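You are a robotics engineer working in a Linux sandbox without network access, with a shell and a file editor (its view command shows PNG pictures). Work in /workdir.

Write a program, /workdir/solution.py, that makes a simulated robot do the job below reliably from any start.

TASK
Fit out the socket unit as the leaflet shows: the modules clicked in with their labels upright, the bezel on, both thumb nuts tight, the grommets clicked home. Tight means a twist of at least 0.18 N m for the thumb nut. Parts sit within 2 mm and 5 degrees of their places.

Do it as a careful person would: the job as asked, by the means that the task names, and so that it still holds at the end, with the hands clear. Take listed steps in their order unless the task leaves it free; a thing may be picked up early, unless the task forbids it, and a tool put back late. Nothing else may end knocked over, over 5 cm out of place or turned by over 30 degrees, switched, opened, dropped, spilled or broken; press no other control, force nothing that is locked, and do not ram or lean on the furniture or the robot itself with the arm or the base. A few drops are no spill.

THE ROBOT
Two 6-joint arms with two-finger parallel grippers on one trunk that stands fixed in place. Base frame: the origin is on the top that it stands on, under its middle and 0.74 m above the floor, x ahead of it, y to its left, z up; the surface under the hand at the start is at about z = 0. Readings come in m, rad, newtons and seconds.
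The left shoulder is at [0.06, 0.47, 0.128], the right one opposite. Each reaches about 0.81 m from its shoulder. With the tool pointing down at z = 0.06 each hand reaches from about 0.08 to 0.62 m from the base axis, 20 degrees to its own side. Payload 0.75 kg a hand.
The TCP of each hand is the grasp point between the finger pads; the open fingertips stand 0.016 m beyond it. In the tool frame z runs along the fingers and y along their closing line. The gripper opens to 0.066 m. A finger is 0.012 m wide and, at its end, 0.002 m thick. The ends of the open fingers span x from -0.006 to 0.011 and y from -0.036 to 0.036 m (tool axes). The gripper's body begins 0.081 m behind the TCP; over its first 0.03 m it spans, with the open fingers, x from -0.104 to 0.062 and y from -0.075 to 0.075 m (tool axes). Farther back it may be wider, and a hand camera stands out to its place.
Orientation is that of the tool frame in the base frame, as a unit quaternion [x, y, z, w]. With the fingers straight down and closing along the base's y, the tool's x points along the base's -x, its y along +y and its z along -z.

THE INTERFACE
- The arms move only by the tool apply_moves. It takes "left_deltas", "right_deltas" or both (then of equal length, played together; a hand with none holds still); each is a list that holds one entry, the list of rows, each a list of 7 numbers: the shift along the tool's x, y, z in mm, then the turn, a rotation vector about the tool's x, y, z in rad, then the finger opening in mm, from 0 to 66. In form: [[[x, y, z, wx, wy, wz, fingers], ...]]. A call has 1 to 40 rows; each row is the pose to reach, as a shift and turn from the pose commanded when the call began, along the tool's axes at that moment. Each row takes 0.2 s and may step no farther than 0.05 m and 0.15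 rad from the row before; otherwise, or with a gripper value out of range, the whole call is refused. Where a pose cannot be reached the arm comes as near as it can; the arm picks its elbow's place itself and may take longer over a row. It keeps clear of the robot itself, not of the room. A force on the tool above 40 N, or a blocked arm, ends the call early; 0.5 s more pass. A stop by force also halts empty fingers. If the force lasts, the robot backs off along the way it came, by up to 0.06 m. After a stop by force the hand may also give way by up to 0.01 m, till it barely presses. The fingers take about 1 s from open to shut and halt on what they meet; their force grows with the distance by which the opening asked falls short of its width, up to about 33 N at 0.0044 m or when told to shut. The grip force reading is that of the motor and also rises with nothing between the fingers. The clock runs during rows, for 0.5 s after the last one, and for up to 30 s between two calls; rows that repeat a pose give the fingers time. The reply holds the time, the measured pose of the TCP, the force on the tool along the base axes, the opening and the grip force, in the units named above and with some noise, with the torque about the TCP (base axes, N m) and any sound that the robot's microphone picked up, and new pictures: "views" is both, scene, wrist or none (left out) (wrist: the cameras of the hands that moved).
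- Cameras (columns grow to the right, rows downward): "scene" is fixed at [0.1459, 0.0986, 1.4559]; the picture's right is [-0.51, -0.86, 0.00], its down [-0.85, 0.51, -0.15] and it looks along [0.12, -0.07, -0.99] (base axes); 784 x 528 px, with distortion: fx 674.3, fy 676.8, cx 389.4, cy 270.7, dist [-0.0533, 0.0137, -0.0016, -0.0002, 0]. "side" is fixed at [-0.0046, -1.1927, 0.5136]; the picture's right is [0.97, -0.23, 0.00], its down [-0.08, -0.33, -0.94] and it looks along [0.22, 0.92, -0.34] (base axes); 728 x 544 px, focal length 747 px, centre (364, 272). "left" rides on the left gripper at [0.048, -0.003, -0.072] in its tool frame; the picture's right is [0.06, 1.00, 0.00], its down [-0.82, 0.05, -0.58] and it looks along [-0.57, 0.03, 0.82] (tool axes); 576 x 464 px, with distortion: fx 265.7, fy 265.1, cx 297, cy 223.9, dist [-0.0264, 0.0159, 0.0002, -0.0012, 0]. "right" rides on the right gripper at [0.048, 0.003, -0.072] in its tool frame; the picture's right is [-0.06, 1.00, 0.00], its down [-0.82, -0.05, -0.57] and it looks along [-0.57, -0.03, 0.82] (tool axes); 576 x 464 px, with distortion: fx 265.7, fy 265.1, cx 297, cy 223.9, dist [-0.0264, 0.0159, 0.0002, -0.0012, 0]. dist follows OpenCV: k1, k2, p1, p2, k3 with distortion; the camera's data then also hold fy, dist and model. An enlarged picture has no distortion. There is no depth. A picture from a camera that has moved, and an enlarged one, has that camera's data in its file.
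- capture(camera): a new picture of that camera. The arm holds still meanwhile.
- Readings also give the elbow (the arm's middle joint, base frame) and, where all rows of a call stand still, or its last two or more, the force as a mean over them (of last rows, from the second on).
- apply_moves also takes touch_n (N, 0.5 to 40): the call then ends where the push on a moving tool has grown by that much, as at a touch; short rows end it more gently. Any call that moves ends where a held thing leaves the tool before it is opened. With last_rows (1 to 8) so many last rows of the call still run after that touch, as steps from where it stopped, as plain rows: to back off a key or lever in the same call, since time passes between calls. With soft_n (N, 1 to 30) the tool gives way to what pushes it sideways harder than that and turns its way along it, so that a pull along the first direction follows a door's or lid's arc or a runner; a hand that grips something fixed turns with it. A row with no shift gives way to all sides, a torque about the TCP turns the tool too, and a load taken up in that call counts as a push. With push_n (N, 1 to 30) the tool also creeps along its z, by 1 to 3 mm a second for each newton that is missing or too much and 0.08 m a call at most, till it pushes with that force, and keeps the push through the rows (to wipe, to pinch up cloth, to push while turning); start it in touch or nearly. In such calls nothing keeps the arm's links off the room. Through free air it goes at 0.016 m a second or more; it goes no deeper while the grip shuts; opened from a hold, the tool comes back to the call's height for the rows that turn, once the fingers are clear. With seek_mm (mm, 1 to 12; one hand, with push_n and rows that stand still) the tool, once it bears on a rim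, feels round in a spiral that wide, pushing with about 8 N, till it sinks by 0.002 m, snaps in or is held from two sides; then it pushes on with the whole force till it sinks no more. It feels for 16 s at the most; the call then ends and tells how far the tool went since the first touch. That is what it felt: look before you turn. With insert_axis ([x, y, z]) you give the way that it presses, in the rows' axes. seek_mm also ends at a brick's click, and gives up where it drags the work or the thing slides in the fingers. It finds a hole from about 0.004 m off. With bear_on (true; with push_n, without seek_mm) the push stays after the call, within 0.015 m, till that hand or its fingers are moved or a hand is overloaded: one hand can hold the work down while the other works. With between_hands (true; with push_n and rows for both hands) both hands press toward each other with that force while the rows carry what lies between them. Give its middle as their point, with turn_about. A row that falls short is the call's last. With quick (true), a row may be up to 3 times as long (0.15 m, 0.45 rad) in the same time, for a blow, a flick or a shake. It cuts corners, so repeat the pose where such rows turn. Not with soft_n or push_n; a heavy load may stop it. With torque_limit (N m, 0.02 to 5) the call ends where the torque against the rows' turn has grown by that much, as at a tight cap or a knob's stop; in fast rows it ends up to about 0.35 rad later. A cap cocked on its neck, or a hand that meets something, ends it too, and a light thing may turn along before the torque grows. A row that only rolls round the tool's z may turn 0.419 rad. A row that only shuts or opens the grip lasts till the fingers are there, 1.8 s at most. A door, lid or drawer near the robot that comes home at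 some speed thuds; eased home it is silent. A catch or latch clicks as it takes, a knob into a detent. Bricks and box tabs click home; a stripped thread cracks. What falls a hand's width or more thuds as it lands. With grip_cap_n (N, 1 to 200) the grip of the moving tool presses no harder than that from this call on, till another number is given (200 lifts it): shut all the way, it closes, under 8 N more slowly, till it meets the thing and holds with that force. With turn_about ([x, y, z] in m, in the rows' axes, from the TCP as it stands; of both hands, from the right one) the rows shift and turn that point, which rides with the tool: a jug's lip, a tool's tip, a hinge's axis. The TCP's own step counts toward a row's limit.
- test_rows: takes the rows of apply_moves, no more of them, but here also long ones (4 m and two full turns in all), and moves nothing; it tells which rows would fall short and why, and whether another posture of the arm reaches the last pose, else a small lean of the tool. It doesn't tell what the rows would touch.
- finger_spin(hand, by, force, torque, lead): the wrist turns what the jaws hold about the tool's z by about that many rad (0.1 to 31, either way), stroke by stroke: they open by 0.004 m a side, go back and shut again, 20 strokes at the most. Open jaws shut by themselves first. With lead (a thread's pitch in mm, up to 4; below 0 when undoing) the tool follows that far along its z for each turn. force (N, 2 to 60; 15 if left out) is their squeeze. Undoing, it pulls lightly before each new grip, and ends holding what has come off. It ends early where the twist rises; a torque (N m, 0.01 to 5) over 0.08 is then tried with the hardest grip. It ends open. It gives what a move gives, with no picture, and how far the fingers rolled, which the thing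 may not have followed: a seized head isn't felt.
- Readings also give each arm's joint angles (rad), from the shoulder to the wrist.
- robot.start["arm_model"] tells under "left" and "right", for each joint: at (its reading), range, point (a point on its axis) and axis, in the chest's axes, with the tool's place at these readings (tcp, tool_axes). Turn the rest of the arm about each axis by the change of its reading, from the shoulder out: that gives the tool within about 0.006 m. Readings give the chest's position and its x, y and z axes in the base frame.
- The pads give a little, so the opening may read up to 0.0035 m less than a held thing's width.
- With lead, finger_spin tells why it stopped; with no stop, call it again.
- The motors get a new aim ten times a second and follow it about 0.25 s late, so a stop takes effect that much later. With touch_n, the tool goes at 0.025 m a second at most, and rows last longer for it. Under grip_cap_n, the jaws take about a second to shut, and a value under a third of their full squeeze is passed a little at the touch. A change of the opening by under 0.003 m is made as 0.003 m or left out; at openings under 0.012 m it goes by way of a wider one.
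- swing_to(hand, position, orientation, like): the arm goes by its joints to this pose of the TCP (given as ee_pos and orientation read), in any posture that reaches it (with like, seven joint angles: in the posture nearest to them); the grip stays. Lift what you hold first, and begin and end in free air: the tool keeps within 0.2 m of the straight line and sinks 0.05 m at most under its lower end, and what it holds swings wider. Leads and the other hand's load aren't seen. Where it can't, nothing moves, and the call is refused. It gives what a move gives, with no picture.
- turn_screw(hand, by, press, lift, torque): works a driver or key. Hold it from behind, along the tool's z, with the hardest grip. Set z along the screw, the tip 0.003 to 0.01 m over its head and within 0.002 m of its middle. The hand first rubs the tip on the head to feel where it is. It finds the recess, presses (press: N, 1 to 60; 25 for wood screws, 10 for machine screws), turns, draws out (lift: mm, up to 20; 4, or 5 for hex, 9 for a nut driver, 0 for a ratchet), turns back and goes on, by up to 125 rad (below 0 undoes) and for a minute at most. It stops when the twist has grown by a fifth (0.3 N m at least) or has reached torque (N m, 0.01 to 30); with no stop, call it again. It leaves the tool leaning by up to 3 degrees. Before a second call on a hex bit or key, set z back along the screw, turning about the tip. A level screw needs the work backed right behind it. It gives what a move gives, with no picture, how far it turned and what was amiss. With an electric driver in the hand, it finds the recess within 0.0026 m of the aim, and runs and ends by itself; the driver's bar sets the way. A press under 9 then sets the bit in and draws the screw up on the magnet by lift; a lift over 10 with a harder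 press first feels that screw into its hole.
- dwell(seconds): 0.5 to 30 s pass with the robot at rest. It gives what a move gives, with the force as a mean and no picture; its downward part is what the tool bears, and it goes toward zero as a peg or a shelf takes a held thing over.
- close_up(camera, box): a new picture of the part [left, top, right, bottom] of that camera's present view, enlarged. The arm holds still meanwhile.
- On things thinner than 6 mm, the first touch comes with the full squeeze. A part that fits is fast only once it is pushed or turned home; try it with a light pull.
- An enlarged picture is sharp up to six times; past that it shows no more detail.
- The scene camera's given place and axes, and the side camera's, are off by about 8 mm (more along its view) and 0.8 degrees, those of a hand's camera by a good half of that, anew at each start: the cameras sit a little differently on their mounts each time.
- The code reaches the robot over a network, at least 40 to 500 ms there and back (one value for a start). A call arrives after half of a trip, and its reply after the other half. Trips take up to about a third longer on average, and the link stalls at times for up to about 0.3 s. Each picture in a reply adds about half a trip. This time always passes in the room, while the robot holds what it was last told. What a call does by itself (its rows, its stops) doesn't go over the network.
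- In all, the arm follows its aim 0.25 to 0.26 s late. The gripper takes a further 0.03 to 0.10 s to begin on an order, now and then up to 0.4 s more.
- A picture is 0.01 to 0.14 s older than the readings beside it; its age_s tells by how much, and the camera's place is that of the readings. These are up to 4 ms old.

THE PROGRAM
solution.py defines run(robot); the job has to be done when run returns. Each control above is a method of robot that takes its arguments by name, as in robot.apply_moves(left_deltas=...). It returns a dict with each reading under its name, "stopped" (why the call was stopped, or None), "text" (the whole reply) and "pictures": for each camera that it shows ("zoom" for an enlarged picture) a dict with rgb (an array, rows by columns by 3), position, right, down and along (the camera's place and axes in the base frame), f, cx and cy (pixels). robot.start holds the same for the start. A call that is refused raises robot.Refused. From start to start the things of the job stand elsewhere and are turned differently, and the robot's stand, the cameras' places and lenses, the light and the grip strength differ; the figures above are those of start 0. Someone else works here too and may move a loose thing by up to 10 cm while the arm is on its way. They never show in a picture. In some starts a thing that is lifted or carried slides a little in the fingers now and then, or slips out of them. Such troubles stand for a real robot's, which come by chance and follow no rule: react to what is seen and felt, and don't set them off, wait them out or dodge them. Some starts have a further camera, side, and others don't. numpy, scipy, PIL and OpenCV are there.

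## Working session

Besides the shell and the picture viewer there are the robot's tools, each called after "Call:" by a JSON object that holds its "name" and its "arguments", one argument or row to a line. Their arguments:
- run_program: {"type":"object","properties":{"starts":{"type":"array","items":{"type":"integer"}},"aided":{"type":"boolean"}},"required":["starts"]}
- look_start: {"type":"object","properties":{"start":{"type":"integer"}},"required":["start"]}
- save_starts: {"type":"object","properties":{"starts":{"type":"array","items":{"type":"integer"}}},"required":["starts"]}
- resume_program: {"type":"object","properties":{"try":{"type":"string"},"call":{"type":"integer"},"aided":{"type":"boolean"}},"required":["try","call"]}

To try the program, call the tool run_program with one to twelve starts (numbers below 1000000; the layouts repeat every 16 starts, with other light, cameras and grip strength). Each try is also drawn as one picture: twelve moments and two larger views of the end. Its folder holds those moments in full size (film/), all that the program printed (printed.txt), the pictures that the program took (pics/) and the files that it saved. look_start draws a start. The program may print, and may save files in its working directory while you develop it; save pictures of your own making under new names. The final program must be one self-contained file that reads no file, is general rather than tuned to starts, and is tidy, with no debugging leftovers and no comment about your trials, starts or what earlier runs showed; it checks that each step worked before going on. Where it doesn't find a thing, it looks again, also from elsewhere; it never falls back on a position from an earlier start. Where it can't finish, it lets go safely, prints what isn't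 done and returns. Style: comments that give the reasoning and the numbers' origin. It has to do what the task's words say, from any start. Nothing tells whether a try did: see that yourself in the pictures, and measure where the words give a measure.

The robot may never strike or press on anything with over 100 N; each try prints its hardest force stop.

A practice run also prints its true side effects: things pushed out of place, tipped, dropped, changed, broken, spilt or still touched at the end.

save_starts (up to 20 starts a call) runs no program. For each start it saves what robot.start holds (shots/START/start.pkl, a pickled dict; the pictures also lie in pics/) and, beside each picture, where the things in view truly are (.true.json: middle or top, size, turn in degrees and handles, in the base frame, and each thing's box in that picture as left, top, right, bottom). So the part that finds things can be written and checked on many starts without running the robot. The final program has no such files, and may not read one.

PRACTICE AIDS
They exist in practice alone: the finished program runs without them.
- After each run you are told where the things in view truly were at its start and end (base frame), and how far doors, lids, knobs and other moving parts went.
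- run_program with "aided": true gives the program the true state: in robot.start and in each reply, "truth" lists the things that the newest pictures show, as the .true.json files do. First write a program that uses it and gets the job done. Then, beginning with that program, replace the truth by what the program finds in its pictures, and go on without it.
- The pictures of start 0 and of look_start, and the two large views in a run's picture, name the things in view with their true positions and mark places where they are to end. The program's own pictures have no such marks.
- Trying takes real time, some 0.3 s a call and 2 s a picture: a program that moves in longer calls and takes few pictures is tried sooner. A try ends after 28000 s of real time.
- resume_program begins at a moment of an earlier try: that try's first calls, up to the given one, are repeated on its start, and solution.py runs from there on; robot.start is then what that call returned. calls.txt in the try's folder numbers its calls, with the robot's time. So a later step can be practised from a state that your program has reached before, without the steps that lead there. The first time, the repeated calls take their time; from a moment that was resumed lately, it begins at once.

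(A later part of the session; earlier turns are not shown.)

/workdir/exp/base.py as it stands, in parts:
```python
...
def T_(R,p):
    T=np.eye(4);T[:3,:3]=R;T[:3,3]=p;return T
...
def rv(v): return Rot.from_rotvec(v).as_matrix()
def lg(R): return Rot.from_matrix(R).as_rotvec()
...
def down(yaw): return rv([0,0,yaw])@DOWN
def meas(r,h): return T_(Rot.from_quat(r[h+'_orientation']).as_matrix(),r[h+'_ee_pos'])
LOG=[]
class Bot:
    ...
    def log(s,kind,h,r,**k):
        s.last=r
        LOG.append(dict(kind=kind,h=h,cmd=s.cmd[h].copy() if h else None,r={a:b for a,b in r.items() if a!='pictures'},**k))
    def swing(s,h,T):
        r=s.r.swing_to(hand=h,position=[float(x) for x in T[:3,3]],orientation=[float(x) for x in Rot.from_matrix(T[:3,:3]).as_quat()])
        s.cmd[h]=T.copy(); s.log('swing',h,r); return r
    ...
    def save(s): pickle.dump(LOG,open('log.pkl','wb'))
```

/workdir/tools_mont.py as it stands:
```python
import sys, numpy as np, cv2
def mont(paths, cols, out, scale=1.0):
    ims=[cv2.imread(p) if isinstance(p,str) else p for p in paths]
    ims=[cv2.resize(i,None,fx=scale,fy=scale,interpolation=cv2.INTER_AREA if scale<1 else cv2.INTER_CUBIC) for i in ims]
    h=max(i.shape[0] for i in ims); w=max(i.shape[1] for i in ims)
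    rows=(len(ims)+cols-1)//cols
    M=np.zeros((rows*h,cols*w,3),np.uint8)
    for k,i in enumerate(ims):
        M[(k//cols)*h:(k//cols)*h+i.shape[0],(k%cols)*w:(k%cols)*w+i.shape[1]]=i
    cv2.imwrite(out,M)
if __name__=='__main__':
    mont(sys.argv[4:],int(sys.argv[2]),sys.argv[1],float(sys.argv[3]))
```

```bash
cd /workdir; ls runs/*start3; head -175 runs/*start3/printed.txt | cut -c1-170 | sed -n '1,20p;42,150p'; tail -1 runs/*start3/printed.txt
```

```text
calls.txt
film
film.png
log.pkl
pics
printed.txt
solution.py
t: 2.1
left_ee_pos: [0.2998, 0.2989, 0.1942]
left_orientation: [-0.002, 1.0, 0.006, -0.01]
left_contact_force: [6.1, -5.3, 1.9]
left_moment: [0.07, 0.19, 0.03]
left_gripper_width: 0.066
left_grasp_force: 0.0
left_joint angles: [0.62, -0.19, 0.0, 1.894, 0.002, 1.461, 0.621]
left_elbow: [0.062, 0.469, 0.4339]
right_ee_pos: [0.3557, -0.2647, 0.2281]
right_orientation: [-0.004, 1.0, -0.005, -0.006]
right_contact_force: [-4.3, -3.3, -4.2]
right_moment: [0.16, -0.17, -0.03]
right_gripper_width: 0.066
right_grasp_force: 0.1
right_joint angles: [0.607, 0.012, 0.0, 1.557, -0.002, 1.59, 0.6]
right_elbow: [0.112, -0.4339, 0.427]
chest position: [-0.0, -0.0, 0.1281]
chest axes: [[1.0, 0.0, 0.0], [0.0, 1.0, 0.0], [0.0, 0.0, 1.0]]
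['stopped', 'text', 't', 'left_ee_pos', 'left_orientation', 'left_contact_force', 'left_moment', 'left_gripper_width', 'left_grasp_force', 'left_joint angles', 'left_elbo
left_ee_pos: [0.2168, 0.0162, 0.1143]
left_orientation: [-0.134, 0.991, 0.009, -0.002]
left_contact_force: [-2.7, 10.5, -2.0]
left_moment: [-0.22, -0.01, 0.04]
left_gripper_width: 0.066
left_grasp_force: 0.1
left_joint angles: [1.237, 0.469, 0.0, 1.283, 0.002, 1.407, 1.504]
left_elbow: [0.1219, 0.291, 0.3688]
right_ee_pos: [0.3003, -0.3002, 0.1943]
right_orientation: [0.001, 1.0, -0.008, -0.01]
right_contact_force: [6.6, 4.3, 1.7]
right_moment: [-0.12, 0.2, 0.03]
right_gripper_width: 0.066
right_grasp_force: 0.0
right_joint angles: [0.616, -0.19, 0.0, 1.894, -0.002, 1.463, 0.618]
right_elbow: [0.0619, -0.4691, 0.4342]
left joints allow a turn about the tool's z of: [4.538, -1.396]
chest position: [-0.0, -0.0, 0.1281]
chest axes: [[1.0, 0.0, 0.0], [0.0, 1.0, 0.0], [0.0, 0.0, 1.0]]
left [-0.6  3.9 -7. ] [ 0.99  0.37 -0.29] [-2.7, 10.5, -2.0] None 6.1
left [ -1.1   1.2 -16.2] [ 1.43  1.55 -0.15] [0.9, -0.1, -3.2] None 8.7
left [ -1.3  -0.1 -10.5] [0.98 1.3  0.04] [7.5, -5.9, -0.6] None 10.4
left [ 0.6  0.6 -4.9] [ 0.97  0.36 -0.1 ] [2.8, -6.2, 0.2] None 12.6
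left [-2.8  2.  -6.6] [ 0.71  0.39 -0.14] [-4.1, 8.1, -2.1] None 14.6
left [ 1.2 -0.4 -5.9] [0.87 0.45 0.31] [2.5, -6.3, -0.2] None 17.9
left [-0.7 -1.3 -6.2] [ 0.74  0.55 -0.48] [3.5, -3.6, 0.6] None 20.5
left [-2.6  5.5 -5.9] [0.8  0.73 0.06] [-4.7, 4.8, -0.8] None 22.1
left [-1.4  3.3 -6. ] [0.97 0.61 0.6 ] [-5.7, 6.0, -2.6] None 24.6
left [-1.3 -0.6 -9.2] [ 0.94  1.36 -0.21] [8.3, -4.9, -0.5] None 26.4
left [-0.1  1.9 -7.2] [ 1.1   0.65 -0.05] [2.8, -5.7, 0.2] None 28.2
left [-2.   1.4 -7.7] [0.99 0.58 0.13] [-7.4, 8.9, -3.8] None 30.3
left [-0.1 -0.5 -9.6] [1.02 1.18 0.13] [6.9, -5.0, -0.2] None 32.1
left [-1.4  4.5 -5.4] [ 0.89  0.23 -0.07] [-1.5, 7.5, 0.5] None 35.3
left 0 1 [-2.3  2.1 -6.5] [1.251, 0.311, 0.0, 1.436, 0.0, 1.412, 1.25] [-3.4, 9.0, -1.5]
left 0 1 [-2.9  2.1 -6.5] [1.25, 0.311, 0.0, 1.435, 0.0, 1.412, 1.25] [-1.6, 5.9, -0.5]
left 0 1 [-2.9  2.  -6.7] [1.246, 0.311, 0.0, 1.435, 0.0, 1.412, 1.246] [-2.9, 8.3, -2.7]
left 0 1 [-2.3  1.9 -6.1] [1.244, 0.312, 0.0, 1.433, 0.0, 1.414, 1.244] [-3.9, 7.9, -1.9]
left 0 1 [-3.   1.9 -6.1] [1.243, 0.312, 0.0, 1.431, 0.0, 1.414, 1.243] [-3.3, 7.8, -1.9]
left 0 1 [-2.5  2.3 -6.6] [1.241, 0.314, 0.0, 1.431, 0.0, 1.414, 1.239] [-3.5, 8.8, -2.5]
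left 0 1 [-3.3  2.4 -6.4] [1.239, 0.314, 0.0, 1.429, 0.0, 1.414, 1.239] [-4.6, 8.3, -2.6]
left 0 1 [-3.1  2.6 -6.8] [1.237, 0.316, 0.0, 1.429, 0.0, 1.414, 1.236] [-3.1, 9.0, -3.0]
left 0 -1 [-2.   2.5 -6.8] [1.237, 0.316, 0.0, 1.429, 0.0, 1.414, 1.236] [-3.7, 7.9, -1.6]
left 0 -1 [-0.9  2.4 -6.8] [1.237, 0.316, 0.0, 1.428, 0.0, 1.414, 1.236] [-2.4, 7.6, -0.6]
left 0 -1 [ 0.1  2.3 -6.8] [1.237, 0.316, 0.0, 1.428, 0.0, 1.414, 1.236] [-0.5, 2.7, 0.2]
left 0 -1 [ 0.4  2.1 -6.8] [1.239, 0.316, 0.0, 1.428, 0.0, 1.414, 1.239] [0.3, 0.2, 0.8]
left 0 -1 [ 0.8  2.  -6.8] [1.239, 0.316, 0.0, 1.428, 0.0, 1.414, 1.239] [0.9, -3.1, 0.6]
left 0 -1 [ 0.5  1.5 -6.7] [1.243, 0.316, 0.0, 1.428, 0.0, 1.414, 1.243] [2.6, -5.1, 1.9]
left 0 -1 [ 1.3  1.5 -6.7] [1.243, 0.316, 0.0, 1.428, 0.0, 1.414, 1.243] [1.4, -2.4, 1.1]
left 0 -1 [ 0.9  1.3 -7.1] [1.246, 0.316, 0.0, 1.429, 0.0, 1.414, 1.246] [1.3, -5.7, 2.5]
left 0 -1 [ 0.5  1.2 -7.4] [1.25, 0.316, 0.0, 1.431, 0.0, 1.414, 1.248] [1.7, -5.2, 2.8]
left 0 -1 [ 0.5  1.1 -7.8] [1.251, 0.316, 0.0, 1.431, 0.0, 1.414, 1.251] [1.8, -6.6, 0.9]
left 0 -1 [ 1.4  1.1 -7.8] [1.251, 0.316, 0.0, 1.431, 0.0, 1.414, 1.251] [2.5, -5.8, 2.0]
left 0 -1 [ 0.8  1.4 -9.2] [1.255, 0.316, 0.0, 1.436, 0.0, 1.412, 1.253] [1.5, -5.8, 1.7]
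left 0 -1 [ 1.3  1.2 -9.2] [1.257, 0.316, 0.0, 1.436, 0.0, 1.412, 1.255] [2.5, -6.1, 1.9]
left 0 -1 [ 0.4  0.9 -9.6] [1.26, 0.316, 0.0, 1.438, 0.0, 1.41, 1.258] [3.6, -7.2, 1.6]
left 0 1 [-0.7  1.  -9.6] [1.26, 0.316, 0.0, 1.438, 0.0, 1.41, 1.258] [2.2, -7.1, 1.5]
left 0 1 [-1.8  1.  -9.6] [1.26, 0.314, 0.0, 1.44, 0.0, 1.41, 1.258] [1.6, -4.5, 1.0]
left 0 1 [-2.1  1.2 -9.5] [1.258, 0.314, 0.0, 1.44, 0.0, 1.41, 1.257] [0.1, 0.0, -1.1]
left 0 1 [-2.4  1.5 -9.5] [1.258, 0.314, 0.0, 1.44, 0.0, 1.41, 1.257] [-1.0, -0.7, -1.0]
left 0 1 [-2.8  1.7 -9.1] [1.257, 0.314, 0.0, 1.438, 0.0, 1.41, 1.255] [-1.5, 0.3, -1.0]
left 0 1 [-2.1  2.3 -9.2] [1.251, 0.314, 0.0, 1.438, 0.0, 1.41, 1.251] [-1.2, 2.2, -0.8]
left 1 1 [-2.1  1.3 -9.2] [1.251, 0.314, 0.0, 1.438, 0.0, 1.41, 1.251] [1.1, -2.2, 0.7]
left 1 1 [-1.7  0.5 -9.2] [1.251, 0.314, 0.0, 1.438, 0.0, 1.41, 1.25] [0.9, -8.3, 2.2]
left 1 1 [ -1.8   0.3 -11. ] [1.251, 0.314, 0.0, 1.445, 0.0, 1.408, 1.25] [2.5, -8.8, 1.5]
left 1 1 [ -2.2   0.4 -12.1] [1.251, 0.314, 0.0, 1.45, 0.0, 1.407, 1.25] [3.3, -10.8, 0.4]
left 1 1 [ -1.9  -0.1 -12.4] [1.25, 0.314, 0.0, 1.452, 0.0, 1.407, 1.25] [2.0, -8.4, 0.2]
left 1 1 [ -1.8  -0.1 -13.7] [1.248, 0.312, 0.0, 1.457, 0.0, 1.403, 1.248] [5.0, -12.3, 0.6]
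left 1 1 [ -1.    0.1 -12.9] [1.246, 0.309, 0.0, 1.461, 0.0, 1.403, 1.246] [3.7, -12.4, -0.2]
left 1 1 [ -1.    0.2 -13.7] [1.246, 0.305, 0.0, 1.468, 0.0, 1.4, 1.246] [3.2, -10.9, 0.6]
left 1 -1 [ -1.    1.3 -13.6] [1.246, 0.305, 0.0, 1.468, 0.0, 1.4, 1.246] [1.6, -7.9, -0.7]
left 1 -1 [ -1.    2.3 -13.5] [1.246, 0.305, 0.0, 1.468, 0.0, 1.4, 1.246] [0.5, -2.6, -1.7]
left 1 -1 [ -0.9   3.2 -13.3] [1.246, 0.304, 0.0, 1.468, 0.0, 1.4, 1.246] [-1.0, 1.7, -4.0]
left 1 -1 [ -0.7   2.9 -11.8] [1.246, 0.304, 0.0, 1.463, 0.0, 1.401, 1.246] [-1.3, 4.7, -3.0]
left 1 -1 [ -0.6   3.4 -10.1] [1.246, 0.304, 0.0, 1.457, 0.0, 1.403, 1.246] [-1.0, 4.9, -2.8]
left 1 -1 [-0.2  3.2 -8.4] [1.246, 0.304, 0.0, 1.45, 0.0, 1.407, 1.246] [-2.5, 6.7, -3.2]
left 1 -1 [ 0.1  3.6 -7.4] [1.246, 0.304, 0.0, 1.449, 0.0, 1.407, 1.246] [-2.2, 7.7, -2.7]
left 1 -1 [-0.6  3.  -7. ] [1.248, 0.307, 0.0, 1.443, 0.0, 1.407, 1.248] [-3.2, 8.2, -2.1]
left 1 -1 [-0.1  3.4 -5.9] [1.248, 0.309, 0.0, 1.436, 0.0, 1.412, 1.248] [-2.8, 8.1, -2.1]
left 1 -1 [-0.1  3.9 -6.8] [1.248, 0.312, 0.0, 1.435, 0.0, 1.412, 1.248] [-2.3, 8.2, -1.1]
left 1 -1 [ 0.5  3.  -6.5] [1.248, 0.318, 0.0, 1.424, 0.0, 1.414, 1.248] [-2.7, 9.2, -2.6]
left 1 -1 [ 0.4  3.9 -6. ] [1.25, 0.318, 0.0, 1.422, 0.0, 1.415, 1.248] [-3.9, 9.3, -1.7]
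left 1 -1 [ 0.8  3.2 -6.3] [1.25, 0.325, 0.0, 1.415, 0.0, 1.417, 1.248] [-2.9, 9.1, -2.8]
left 1 -1 [ 0.6  3.8 -5.8] [1.25, 0.325, 0.0, 1.412, 0.0, 1.421, 1.25] [-3.3, 9.6, -2.6]
left 1 1 [ 0.1  2.5 -6.4] [1.25, 0.326, 0.0, 1.412, 0.0, 1.421, 1.25] [-1.6, 5.3, -0.9]
left 1 1 [ 0.   1.5 -6.4] [1.25, 0.326, 0.0, 1.412, 0.0, 1.421, 1.25] [-0.3, 1.5, 0.0]
left 1 1 [ 0.   0.5 -6.4] [1.25, 0.326, 0.0, 1.412, 0.0, 1.421, 1.25] [1.5, -3.4, 2.3]
left 1 1 [-0.1  0.4 -7.7] [1.25, 0.326, 0.0, 1.415, 0.0, 1.419, 1.25] [2.9, -6.2, 2.5]
left 1 1 [-0.5  0.5 -9.6] [1.251, 0.326, 0.0, 1.422, 0.0, 1.417, 1.25] [2.5, -7.8, 2.1]
left 1 1 [ -1.1   0.5 -10.8] [1.251, 0.326, 0.0, 1.428, 0.0, 1.415, 1.25] [3.5, -9.5, 1.6]
left 2 1 [ -1.1   0.5 -11.8] [1.251, 0.325, 0.0, 1.428, 0.0, 1.415, 1.25] [2.7, -6.6, -0.6]
left 2 1 [ -1.1   0.6 -12.7] [1.25, 0.325, 0.0, 1.428, 0.0, 1.415, 1.25] [1.4, -4.6, -1.7]
left 2 1 [ -0.9   1.2 -13.7] [1.25, 0.325, 0.0, 1.428, 0.0, 1.419, 1.25] [0.4, -3.0, -3.3]
left 2 1 [ -0.8   1.2 -14.5] [1.25, 0.325, 0.0, 1.428, 0.0, 1.419, 1.25] [0.7, -3.1, -3.6]
left 2 1 [ -1.    1.7 -15.3] [1.25, 0.325, 0.0, 1.428, 0.0, 1.422, 1.25] [0.3, -3.6, -2.9]
left 2 1 [ -1.3   2.5 -16.2] [1.25, 0.325, 0.0, 1.428, 0.0, 1.426, 1.25] [0.4, 0.4, -4.7]
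left 2 1 [ -1.1   1.8 -15. ] [1.25, 0.323, 0.0, 1.421, 0.0, 1.431, 1.25] [-0.7, 1.7, -3.6]
left 2 1 [ -1.2   2.2 -15.8] [1.25, 0.323, 0.0, 1.421, 0.0, 1.433, 1.25] [-0.2, -0.9, -4.3]
left 2 -1 [ -1.2   2.1 -14.5] [1.25, 0.323, 0.0, 1.419, 0.0, 1.433, 1.25] [0.0, -2.2, -3.3]
left 2 -1 [ -1.1   2.  -13. ] [1.25, 0.323, 0.0, 1.419, 0.0, 1.433, 1.25] [0.6, -2.7, -1.9]
left 2 -1 [ -0.9   1.3 -12. ] [1.25, 0.323, 0.0, 1.419, 0.0, 1.429, 1.25] [1.7, -4.6, -0.4]
left 2 -1 [ -0.8   0.7 -11.2] [1.25, 0.323, 0.0, 1.421, 0.0, 1.426, 1.25] [2.6, -9.6, 1.1]
left 2 -1 [ -0.6   0.4 -10.2] [1.25, 0.321, 0.0, 1.421, 0.0, 1.424, 1.25] [2.6, -7.5, 1.3]
left 2 -1 [ -0.6   1.  -10.3] [1.25, 0.321, 0.0, 1.424, 0.0, 1.421, 1.25] [3.1, -8.3, 1.4]
left 2 -1 [-0.6  1.  -9.3] [1.25, 0.321, 0.0, 1.424, 0.0, 1.421, 1.25] [2.1, -6.6, 1.4]
left 2 -1 [-0.5  0.7 -8.5] [1.25, 0.321, 0.0, 1.426, 0.0, 1.417, 1.25] [1.7, -7.3, 2.2]
left 2 -1 [-0.6  0.9 -9.1] [1.25, 0.321, 0.0, 1.431, 0.0, 1.412, 1.25] [2.2, -5.9, 1.2]
left 2 -1 [-0.8  0.8 -8.7] [1.25, 0.321, 0.0, 1.435, 0.0, 1.408, 1.25] [2.9, -7.1, 2.3]
left 2 -1 [-0.7  0.5 -7.8] [1.25, 0.321, 0.0, 1.435, 0.0, 1.405, 1.25] [1.8, -5.9, 2.3]
left 2 -1 [-0.3  0.3 -7.3] [1.25, 0.321, 0.0, 1.436, 0.0, 1.403, 1.25] [1.8, -5.3, 2.5]
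wall 64.8831262588501
```

```bash
cd /workdir; cat > exp/kin.py <<'E'
import numpy as np
from scipy.spatial.transform import Rotation as Rot
L1=np.hypot(.3,.06);A1=np.arctan2(.06,.3);L2=.3;L3=.2
def Rz(a): c,s=np.cos(a),np.sin(a); return np.array([[c,-s,0],[s,c,0],[0,0,1]])
def Ry(a): c,s=np.cos(a),np.sin(a); return np.array([[c,0,s],[0,1,0],[-s,0,c]])
def Rx(a): c,s=np.cos(a),np.sin(a); return np.array([[1,0,0],[0,c,-s],[0,s,c]])
# q: 6 joints in right-arm convention (left: signs of 0,3,5 flipped)
SG={'right':np.ones(6),'left':np.array([-1,1,1,-1,1,-1.])}
SH={'right':np.array([.06,-.47,.128]),'left':np.array([.06,.47,.128])}
TOOL=np.array([[0,0,1.],[0,1,0],[-1,0,0]])
def q6(r,h): return np.delete(r[h+'_joint angles'],2)*SG[h]
def fk(h,q,full=False):
    R0=Rz(q[0]); R1=R0@Ry(q[1]); e=SH[h]+R1@[.06,0,.3]
    R2=R1@Ry(q[2]-np.pi/2); w=e+R2@[L2,0,0]
    R3=R2@Rx(q[3]); R4=R3@Ry(q[4]); R5=R4@Rx(q[5])
    T=np.eye(4);T[:3,:3]=R5@TOOL;T[:3,3]=w+R5@[L3,0,0]
    if full: return T,[SH[h],SH[h],e,w,w,w],[R0[:,2],R0[:,1],R1[:,1],R2[:,0],R3[:,1],R4[:,0]]
    return T
def ik(h,T):
    R=T[:3,:3]@TOOL.T; w=T[:3,3]-L3*R[:,0]-SH[h]
    q0=np.arctan2(w[1],w[0]); r=np.hypot(w[0],w[1]); d=np.hypot(r,w[2])
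    a=np.arccos((L1*L1+d*d-L2*L2)/(2*L1*d)); g=np.arccos((L1*L1+L2*L2-d*d)/(2*L1*L2))
    q1=np.pi/2-np.arctan2(w[2],r)-a-A1; q2=np.pi-g+A1
    M=(Rz(q0)@Ry(q1+q2-np.pi/2)).T@R
    q4=np.arccos(M[0,0]); q3=np.arctan2(M[1,0],-M[2,0]); q5=np.arctan2(M[0,1],M[0,2])
    return np.array([q0,q1,q2,q3,q4,q5])
E
cat > tmp/a1.py <<'E'
import sys,pickle; sys.path.insert(0,'exp')
from kin import *; from base import *
L=pickle.load(open('runs/003_start3/log.pkl','rb'))
np.set_printoptions(precision=1,suppress=True,linewidth=200)
prev={}
for e in L[:18]+L[102:117]:
    h=e['h'];r=e['r'];q=q6(r,h);M=meas(r,h);F=fk(h,q)
    qc=ik(h,e['cmd']);qm=ik(h,M)
    print(h,(F[:3,3]-M[:3,3])*1000,lg(F[:3,:3]@M[:3,:3].T)*1000,(qm-q)*1000,'err',(qm-qc)*1000,'dq',np.sign(qm-prev.get(h,qm)).astype(int),np.round(qm*57.3))
    prev[h]=qm
E
python3 tmp/a1.py
```

```text
left [ 0.  -0.6 -0.1] [-0.   0.2 -2.8] [ 1.5 -1.2  1.1  0.1  0.  -1.2] err [-2.2 19.1  0.6 -1.9  3.5 -5.9] dq [0 0 0 0 0 0] [-35. -11. 109.  -0.  84. -36.]
right [0.6 0.3 0. ] [ 0.3 -1.2  0.2] [ 0.1 -1.3  1.5  0.4  1.   0.3] err [-2.2 21.1 -3.  -1.6  7.5 -2. ] dq [0 0 0 0 0 0] [ 35. -11. 108.  -0.  84.  35.]
left [ 0.3 -0.5  0.2] [-1.5  1.2 -1.4] [-1.  -1.3  2.7  1.6 -0.4 -2.7] err [ 1.5  3.7 17.9 -0.4 -3.1  6.7] dq [-1  1 -1  1 -1 -1] [-71.  27.  74.  -0.  81. -86.]
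left [-0.5 -0.6 -0.9] [ 1.5  2.3 -2.9] [ 1.5 -2.4  0.4  0.4 -0.7 -1.4] err [ 0.2 25.9 17.1  0.4 -6.3  2.8] dq [ 1 -1  1  1  1  1] [-42.  15.  82.   0.  85. -78.]
left [ 0.7 -0.1  0.1] [-1.3 -0.3  1. ] [-1.2 -1.1  2.   0.9  0.1 -0.6] err [-2.4 25.7  1.4  0.9  1.3 -3.5] dq [ 1 -1  1  1 -1  1] [-35.  11.  99.   0.  72. -40.]
left [ 0.1 -0.3 -0.5] [ 0.  -1.6 -1.8] [ 1.3 -1.2 -0.6 -1.6  2.4  0.1] err [ 2.6 16.7  1.3  0.4  0.   4.2] dq [-1 -1  1 -1 -1 -1] [ -68.  -13.  123.    0.   71. -109.]
left [ 0.5 -0.3 -0.5] [0.9 1.  1.1] [-0.9 -2.8  2.4  0.4 -0.9  0.2] err [-3.3  2.6 18.5  0.4 -7.  -0.9] dq [ 1  1 -1  1  1  1] [ -60.   17.   82.    0.   81. -101.]
left [ 0.   0.  -0.5] [ 1.6  1.9 -0.5] [-0.7 -1.8  0.2  1.  -0.7 -1.5] err [ 3.9 18.3  1.6 -1.  -2.7 -1.2] dq [-1 -1  1 -1 -1  1] [-66. -10. 113.  -0.  78. -12.]
left [ 0.5 -0.3  0.2] [-1.1  0.4 -2.7] [-1.2 -1.4  2.1  1.1 -0.2 -3.9] err [-8.  14.2  8.7  3.1 -7.  -0. ] dq [ 1 -1  1  1  1 -1] [-43. -19. 117.   0.  83. -56.]
left [ 0.3 -0.3 -0.5] [ 0.8  1.4 -0. ] [-0.4 -2.7  1.5  0.5 -0.4 -0.6] err [ 5.  -1.3 22.1  0.5 -2.   3.9] dq [-1  1 -1 -1 -1 -1] [-46.   3. 103.   0.  76. -67.]
left [ 0.4 -0.  -0.7] [ 0.6  1.8 -0. ] [-1.1 -2.4  1.1  1.  -0.3 -1.3] err [ 1.3  6.4 11.7  3.   1.7 -9.8] dq [-1  1 -1  1  1  1] [-49.  12.  91.   0.  78.  -8.]
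left [ 0.5 -0.2 -0.1] [ 0.6  0.3 -1.5] [-0.1 -2.   2.3 -0.4 -0.9 -1.5] err [-4.1 23.8  1.9  1.6  3.1 -0.9] dq [ 1 -1  1 -1 -1 -1] [-32.   4. 102.   0.  76. -30.]
left [ 0.6 -0.2 -0.1] [ 0.9  0.5 -0.2] [-1.2 -2.1  2.2 -0.1 -1.2 -1.4] err [ 2.7 15.7  6.8 -0.1 -0.1  3.6] dq [-1 -1  1 -1 -1 -1] [-60.  -1. 108.  -0.  74. -68.]
left [-0.5 -0.9 -0.8] [-0.3  2.9 -2.5] [ 0.9 -3.1  2.6  2.4 -1.1 -1.5] err [-2.4  6.1 15.3  2.4 -1.5 -4.6] dq [ 1  1 -1  1  1  1] [-52.  32.  55.   0.  94. -40.]
left [-0.3 -0.1 -0.3] [-0.2  1.7  0.8] [-0.  -0.4 -0.7  1.3 -0.1  0.4] err [-1.9 26.9 -1.9  1.3  2.2 -4.5] dq [ 1 -1  1 -1 -1  1] [-38.   7. 100.   0.  74.   9.]
left [-0.2 -0.6 -0.4] [-0.4  2.3 -2.1] [-0.2 -2.1  1.6  2.4  0.2 -3.1] err [-0.7  0.7 18.1  0.4 -2.7  0.5] dq [-1 -1  1 -1 -1 -1] [ -74.    7.  101.    0.   73. -117.]
left [ 0.4 -0.4 -0.2] [-1.3  0.2 -2. ] [-0.8 -1.   0.7  0.6  1.5 -2.9] err [-4.8  4.6 13.2  0.6 -3.2 -6.9] dq [ 1  1 -1  1  1  1] [-72.  18.  82.   0.  81. -72.]
left [-0.1 -0.5 -0.8] [ 0.5 -0.5 -1. ] [ 1.  -2.4  0.8 -0.7  1.2  0.1] err [-3.1  6.1 12.9 -0.7 -2.  -3. ] dq [ 1  1 -1 -1  1  1] [-72.  18.  82.  -0.  81. -72.]
left [ 0.5 -0.1 -0.5] [ 0.9  0.6 -2. ] [-0.3 -2.4  0.8 -0.4  0.7 -2.2] err [ 2.  20.9 -1.7 -0.4 -4.9  0.1] dq [ 1 -1  1  1  1  1] [-35. -11. 108.  -0.  83. -35.]
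right [ 0.3  0.8 -0.3] [2.1 0.7 1.3] [ 0.3 -2.4  2.9 -1.7  0.8  1.8] err [ 2.3  3.  17.9 -3.7 -4.2 -6.4] dq [ 1  1 -1 -1 -1  1] [54. 29. 70. -0. 82. 60.]
right [ 0.5  0.6 -0.2] [ 3.2  2.2 -0.8] [ 2.  -1.   0.8 -3.   2.5  1.5] err [ 1.7 32.2 13.5 -1.  -2.9 -2.7] dq [ 1 -1  1  1  1  1] [73. 23. 73. -0. 86. 83.]
right [ 0.   0.3 -0.5] [ 1.6  0.4 -0.3] [ 0.2 -0.  -1.6 -1.2  2.8 -0.2] err [-0.1  2.9 18.  -1.2 -6.4 -2.1] dq [-1  1 -1 -1  1 -1] [58. 26. 60. -0. 94. 81.]
right [-0.3  0.4 -0.1] [ 0.3 -0.3  2.8] [-1.5 -0.7  0.4  0.2  0.7  1.2] err [-0.  21.7 -1.5  0.2  2.6  2.9] dq [ 1 -1  1  1 -1  1] [ 68.  -9. 108.   0.  83.  83.]
right [ 0.7  0.  -0.8] [-0.3  0.2  0.3] [ 1.  -2.4  1.2  0.1  1.   1.3] err [ 3.9  2.  20.3 -1.9 -5.2 11. ] dq [-1  1 -1 -1  1 -1] [44. 20. 77. -0. 83. 52.]
right [ 0.2  0.2 -0.9] [-1.9  0.9  1.4] [-0.9 -2.8  0.7  1.2  0.4  0.2] err [-0.5 26.5  2.   1.2  1.2  7.1] dq [-1 -1  1  1 -1 -1] [29.  8. 96.  0. 78. 15.]
right [ 0.2  0.1 -0.7] [0.  0.5 0.1] [ 0.5 -1.2 -0.9 -0.5  1.9  0.7] err [-0.1  6.6 13.8  1.5 -3.3 -2.5] dq [ 1 -1 -1  1  1  1] [55.  4. 95.  0. 82. 26.]
right [ 0.3  0.3 -0.5] [-2.3 -0.1  0.3] [-1.  -2.4  1.5  1.7 -0.5 -0.9] err [-0.4 20.8 15.5  1.7 -2.4 -5. ] dq [-1  1 -1  1  1  1] [43.  4. 93.  0. 84. 53.]
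right [ 0.4 -0.3  0. ] [-0.3  0.3  1.7] [ 1.3 -1.   1.2  0.2 -0.7  3. ] err [ 1.7 23.8 -1.6  2.2  7.7 -1.8] dq [-1 -1  1  1 -1  1] [ 35.  -3. 101.   0.  84.  79.]
right [ 0.3  0.5 -0.3] [0.4 1.6 0.1] [-0.2 -2.7  2.2 -1.1 -0.7  0.1] err [ -1.4   1.5  14.7   0.9   1.  -11.7] dq [-1  1 -1 -1  1  1] [30. -1. 98.  0. 84. 85.]
right [ 0.3  0.7 -0.1] [ 1.9 -1.   1.5] [-0.7 -0.9  0.9 -1.1  1.8  0.9] err [-5.   5.8  9.9  0.9  5.5 -0.8] dq [ 1  1 -1  1 -1 -1] [31.  7. 91.  0. 84. 72.]
right [ 0.2 -0.2 -0. ] [-1.3 -0.   1.3] [ 0.5 -0.6  0.4  0.8 -0.9  1.6] err [-4.1 16.6  2.8 -1.2 -6.   2. ] dq [ 1 -1  1 -1 -1 -1] [ 57. -15. 114.  -0.  82.  60.]
right [-0.   0.4 -0.5] [-1.1  2.3  0.7] [ 0.  -2.8  2.2 -1.3 -1.6  0.8] err [ 1.1  0.1 20.   0.7 -4.8 -6.8] dq [-1  1 -1  1  1  1] [56.  9. 86.  0. 86. 83.]
right [-0.2  0.4 -0.4] [0.2 0.5 1.7] [-0.9 -0.8 -0.2 -0.5  0.9  1. ] err [ 3.   1.8  1.6 -0.5  4.8 -0.1] dq [-1  1  1 -1 -1  1] [46. 10. 98. -0. 73. 99.]
```

```bash
cd /workdir; cat exp/base.py exp/kin.py - > solution.py <<'E'
def run(robot):
    b=Bot(robot); t0=time.time()
    rng=np.random.default_rng(1)
    H=[t for t in robot.start['truth'] if t['name']=='socket unit housing'][0] if isinstance(robot.start['truth'],list) else [t for t in robot.start['truth']['things'] if t['name']=='socket unit housing'][0]
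    c=np.array(H['centre'])
    for h,sg in (('left',1),('right',-1)):
        r=b.swing(h,T_(down(0),[0.3,sg*0.4,0.2]))
    for h,sg in (('right',-1),('left',1)):
        n=0
        while n<30:
            yaw=rng.uniform(-np.pi,np.pi) if n else -sg*np.pi/2
            R=rv(np.r_[rng.normal(0,0.25,2),0]*(n>5))@down(yaw)
            cam=R@[-0.57,0,0.82]; d=rng.uniform(0.17,0.34) if n else 0.2
            aim=R@[-0.33,0,0.94]
            p=c+[0,0,0.012]-aim*d-R@[0.048,0,-0.072]
            T=T_(R,p)
            q=ik(h,T)
            if not np.all(np.isfinite(q)) or q[2]<0.45 or q[4]>2.1 or abs(q[5])>2.8 or abs(q[3])>1.2 or p[2]<0.11: continue
            pts=[p+R@v for v in ([0,0,0],[-0.13,0,-0.1],[0.06,0,-0.1],[0,0.08,-0.1],[0,-0.08,-0.1],[0,0,-0.22])]
            if min(np.hypot(*x[:2]) for x in pts)<0.08 or min(x[2] for x in pts)<0.1: continue
            try: r=b.swing(h,T)
            except robot.Refused as e: print(e); continue
            r=robot.capture(camera=h); b.log('cap',h,r)
            LOG[-1]['pic']=r['pictures'][h]
            if n<3:
                for box in ([144,0,432,232],[0,0,288,232],[288,0,576,232]):
                    t1=time.time(); r=robot.close_up(camera=h,box=box); b.log('zoom',h,r); LOG[-1]['pic']=r['pictures']['zoom']; print(time.time()-t1)
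            n+=1
        r=b.swing(h,T_(down(0),[0.3,sg*0.4,0.2]))
    print(r.keys(),[ (e['r']['stopped']) for e in LOG if e['r']['stopped']])
    b.save(); print('wall',time.time()-t0)
E
```

```text
(no output)
```

Call:
{"name": "run_program", "arguments": {
  "starts": [3,4,9],
  "aided": true
}}

```text
start 3: the program ran to its end; ended at 162 s after 142 calls; force stops 0; side effects: none; picture: runs/004_start3/film.png
truly, at the start (base frame, m): socket unit housing middle [0.176, -0.069, 0.033], turned -88.0 degrees; bezel middle [0.443, 0.035, 0.019], turned -82.0 degrees; mains socket module middle [0.377, 0.245, 0.02], turned 48.0 degrees; mains socket module middle [0.133, 0.144, 0.02], turned 52.0 degrees; switch module middle [0.204, 0.386, 0.02], turned -108.0 degrees; charging module middle [0.472, -0.408, 0.011], turned -67.0 degrees; laptop module middle [0.402, -0.168, 0.011], turned 78.0 degrees; video module middle [0.136, 0.256, 0.011], turned 6.0 degrees; network module middle [0.485, -0.242, 0.011], turned 99.0 degrees; network module middle [0.374, -0.31, 0.011], turned 103.0 degrees; audio module middle [0.273, -0.367, 0.011], turned -167.0 degrees; thumb nut middle [0.328, -0.148, 0.007], turned -82.0 degrees; cable grommet middle [0.295, 0.135, 0.014], turned 7.0 degrees; thumb nut middle [0.337, -0.222, 0.007], turned -56.0 degrees; cable grommet middle [0.511, 0.336, 0.014], turned -96.0 degrees; bezel rest middle [0.443, 0.035, 0.007], turned -82.0 degrees
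truly, at the end (base frame, m): socket unit housing middle [0.176, -0.069, 0.033], turned -88.0 degrees; bezel middle [0.443, 0.035, 0.019], turned -82.0 degrees; mains socket module middle [0.377, 0.245, 0.02], turned 48.0 degrees; mains socket module middle [0.133, 0.144, 0.02], turned 52.0 degrees; switch module middle [0.204, 0.386, 0.02], turned -108.0 degrees; charging module middle [0.472, -0.408, 0.011], turned -67.0 degrees; laptop module middle [0.402, -0.168, 0.011], turned 78.0 degrees; video module middle [0.136, 0.256, 0.011], turned 6.0 degrees; network module middle [0.485, -0.242, 0.011], turned 99.0 degrees; network module middle [0.374, -0.31, 0.011], turned 103.0 degrees; audio module middle [0.273, -0.367, 0.011], turned -167.0 degrees; thumb nut middle [0.328, -0.148, 0.007], turned -82.0 degrees; cable grommet middle [0.295, 0.135, 0.014], turned 7.0 degrees; thumb nut middle [0.337, -0.222, 0.007], turned -56.0 degrees; cable grommet middle [0.511, 0.336, 0.014], turned -96.0 degrees; trunking carton middle [0.67, -0.43, 0.055], turned -88.0 degrees
0.41603755950927734
0.3992428779602051
0.3441605567932129
0.42917561531066895
0.37058115005493164
0.38309502601623535
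0.3282279968261719
0.3306443691253662
0.3194880485534668
solution.py:54: RuntimeWarning: invalid value encountered in arccos
  a=np.arccos((L1*L1+d*d-L2*L2)/(2*L1*d)); g=np.arccos((L1*L1+L2*L2-d*d)/(2*L1*L2))
0.3108358383178711
0.32309842109680176
0.3290259838104248
0.30556607246398926
0.30214738845825195
0.2994682788848877
0.305448055267334
0.29642391204833984
0.28500866889953613
dict_keys(['stopped', 'text', 't', 'left_ee_pos', 'left_orientation', 'left_contact_force', 'left_moment', 'left_gripper_width', 'left_grasp_force', 'left_joint angles', 'left_elbow', 'right_ee_pos', 'right_orientation', 'right_contact_force', 'right_moment', 'right_gripper_width', 'right_grasp_force', 'right_joint angles', 'right_elbow', 'chest position', 'chest axes', 'truth', 'pictures']) []
wall 70.43233966827393

start 4: the simulator could not run this start; take another

start 9: the program ran to its end; ended at 150 s after 142 calls; force stops 0; side effects: none; picture: runs/004_start9/film.png
truly, at the start (base frame, m): socket unit housing middle [0.232, -0.009, 0.033], turned -85.0 degrees; bezel middle [0.419, 0.064, 0.019], turned -95.0 degrees; mains socket module middle [0.144, 0.283, 0.02], turned 150.0 degrees; mains socket module middle [0.093, 0.117, 0.02], turned 50.0 degrees; switch module middle [0.401, 0.336, 0.02], turned -158.0 degrees; charging module middle [0.194, -0.255, 0.011], turned -8.0 degrees; laptop module middle [0.166, -0.353, 0.011], turned -12.0 degrees; video module middle [0.282, 0.191, 0.011], turned -44.0 degrees; network module middle [0.322, -0.213, 0.011], turned -137.0 degrees; network module middle [0.3, -0.38, 0.011], turned -101.0 degrees; audio module middle [0.461, -0.126, 0.011], turned -52.0 degrees; thumb nut middle [0.387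, -0.147, 0.007], turned 77.0 degrees; cable grommet middle [0.394, 0.432, 0.014], turned 56.0 degrees; thumb nut middle [0.313, -0.283, 0.007], turned 155.0 degrees; cable grommet middle [0.311, 0.358, 0.014], turned -151.0 degrees; bezel rest middle [0.419, 0.064, 0.007], turned -95.0 degrees
truly, at the end (base frame, m): socket unit housing middle [0.232, -0.009, 0.033], turned -85.0 degrees; bezel middle [0.419, 0.064, 0.019], turned -95.0 degrees; mains socket module middle [0.144, 0.283, 0.02], turned 150.0 degrees; mains socket module middle [0.093, 0.117, 0.02], turned 50.0 degrees; switch module middle [0.401, 0.336, 0.02], turned -158.0 degrees; charging module middle [0.194, -0.255, 0.011], turned -8.0 degrees; laptop module middle [0.166, -0.353, 0.011], turned -12.0 degrees; video module middle [0.282, 0.191, 0.011], turned -44.0 degrees; network module middle [0.322, -0.213, 0.011], turned -137.0 degrees; network module middle [0.3, -0.38, 0.011], turned -101.0 degrees; audio module middle [0.461, -0.126, 0.011], turned -52.0 degrees; thumb nut middle [0.387, -0.147, 0.007], turned 77.0 degrees; cable grommet middle [0.394, 0.432, 0.014], turned 56.0 degrees; thumb nut middle [0.313, -0.283, 0.007], turned 155.0 degrees; cable grommet middle [0.311, 0.358, 0.014], turned -151.0 degrees; trunking carton middle [0.67, -0.43, 0.055], turned -88.0 degrees
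0.41718506813049316
0.3677680492401123
0.3482828140258789
0.43982768058776855
0.3645641803741455
0.4114995002746582
0.3175973892211914
0.322418212890625
0.31871533393859863
solution.py:54: RuntimeWarning: invalid value encountered in arccos
  a=np.arccos((L1*L1+d*d-L2*L2)/(2*L1*d)); g=np.arccos((L1*L1+L2*L2-d*d)/(2*L1*L2))
0.3508131504058838
0.3882441520690918
0.31735849380493164
0.34797191619873047
0.2965736389160156
0.3329472541809082
0.2966170310974121
0.2911968231201172
0.29065752029418945
dict_keys(['stopped', 'text', 't', 'left_ee_pos', 'left_orientation', 'left_contact_force', 'left_moment', 'left_gripper_width', 'left_grasp_force', 'left_joint angles', 'left_elbow', 'right_ee_pos', 'right_orientation', 'right_contact_force', 'right_moment', 'right_gripper_width', 'right_grasp_force', 'right_joint angles', 'right_elbow', 'chest position', 'chest axes', 'truth', 'pictures']) []
wall 68.26429462432861
```

```bash
cd /workdir; ls runs; ls runs/*_start4/pics | head -30 | tr '\n' ' '
```

```text
002_start0
003_start3
004_start3
004_start4
004_start9
000_left.json 000_left.png 000_right.json 000_right.png 000_scene.json 000_scene.png 000_side.json 000_side.png 
```

```bash
cd /workdir; ls -la runs/004_start4; cat runs/004_start4/calls.txt runs/004_start4/printed.txt 2>/dev/null | head; python3 - <<'E'
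import sys; sys.path.insert(0,'exp')
from kin import *; from base import *
c=np.array([.128,.05,.033]);R=down(np.pi/2);p=c+[0,0,0.012]-R@[-0.33,0,0.94]*.2-R@[0.048,0,-0.072]
print(p, ik('right',T_(R,p)))
E
cd runs/004_start3/pics; ls | grep png | head -20 | tr '\n' ' '; python3 ../../../tools_mont.py ../../../tmp/m1.png 3 1 $(ls *right.png | sed -n 2p) $(ls *zoom.png | sed -n 1,2p) $(ls *right.png | sed -n 3p) $(ls *zoom.png | sed -n 4p) $(ls *left.png | sed -n 12p)
```

```text
total 24
drwxr-xr-x 4 agent agent 4096 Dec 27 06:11 .
drwxr-xr-x 7 agent agent 4096 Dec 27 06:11 ..
drwxr-xr-x 2 agent agent 4096 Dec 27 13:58 .link
drwxr-xr-x 2 agent agent 4096 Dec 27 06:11 pics
-rw-r--r-- 1 agent agent    0 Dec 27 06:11 printed.txt
-rw-r--r-- 1 agent agent 4776 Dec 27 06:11 solution.py
[0.128 0.032 0.161] [ 1.43615766  0.54430572  1.00174358  0.          1.59554336 -0.13463867]
000_left.png 000_right.png 000_scene.png 000_side.png 005_right.png 006_zoom.png 007_zoom.png 008_zoom.png 010_right.png 011_zoom.png 012_zoom.png 013_zoom.png 016_right.png 017_zoom.png 018_zoom.png 019_zoom.png 021_right.png 024_right.png 026_right.png 028_right.png 
```

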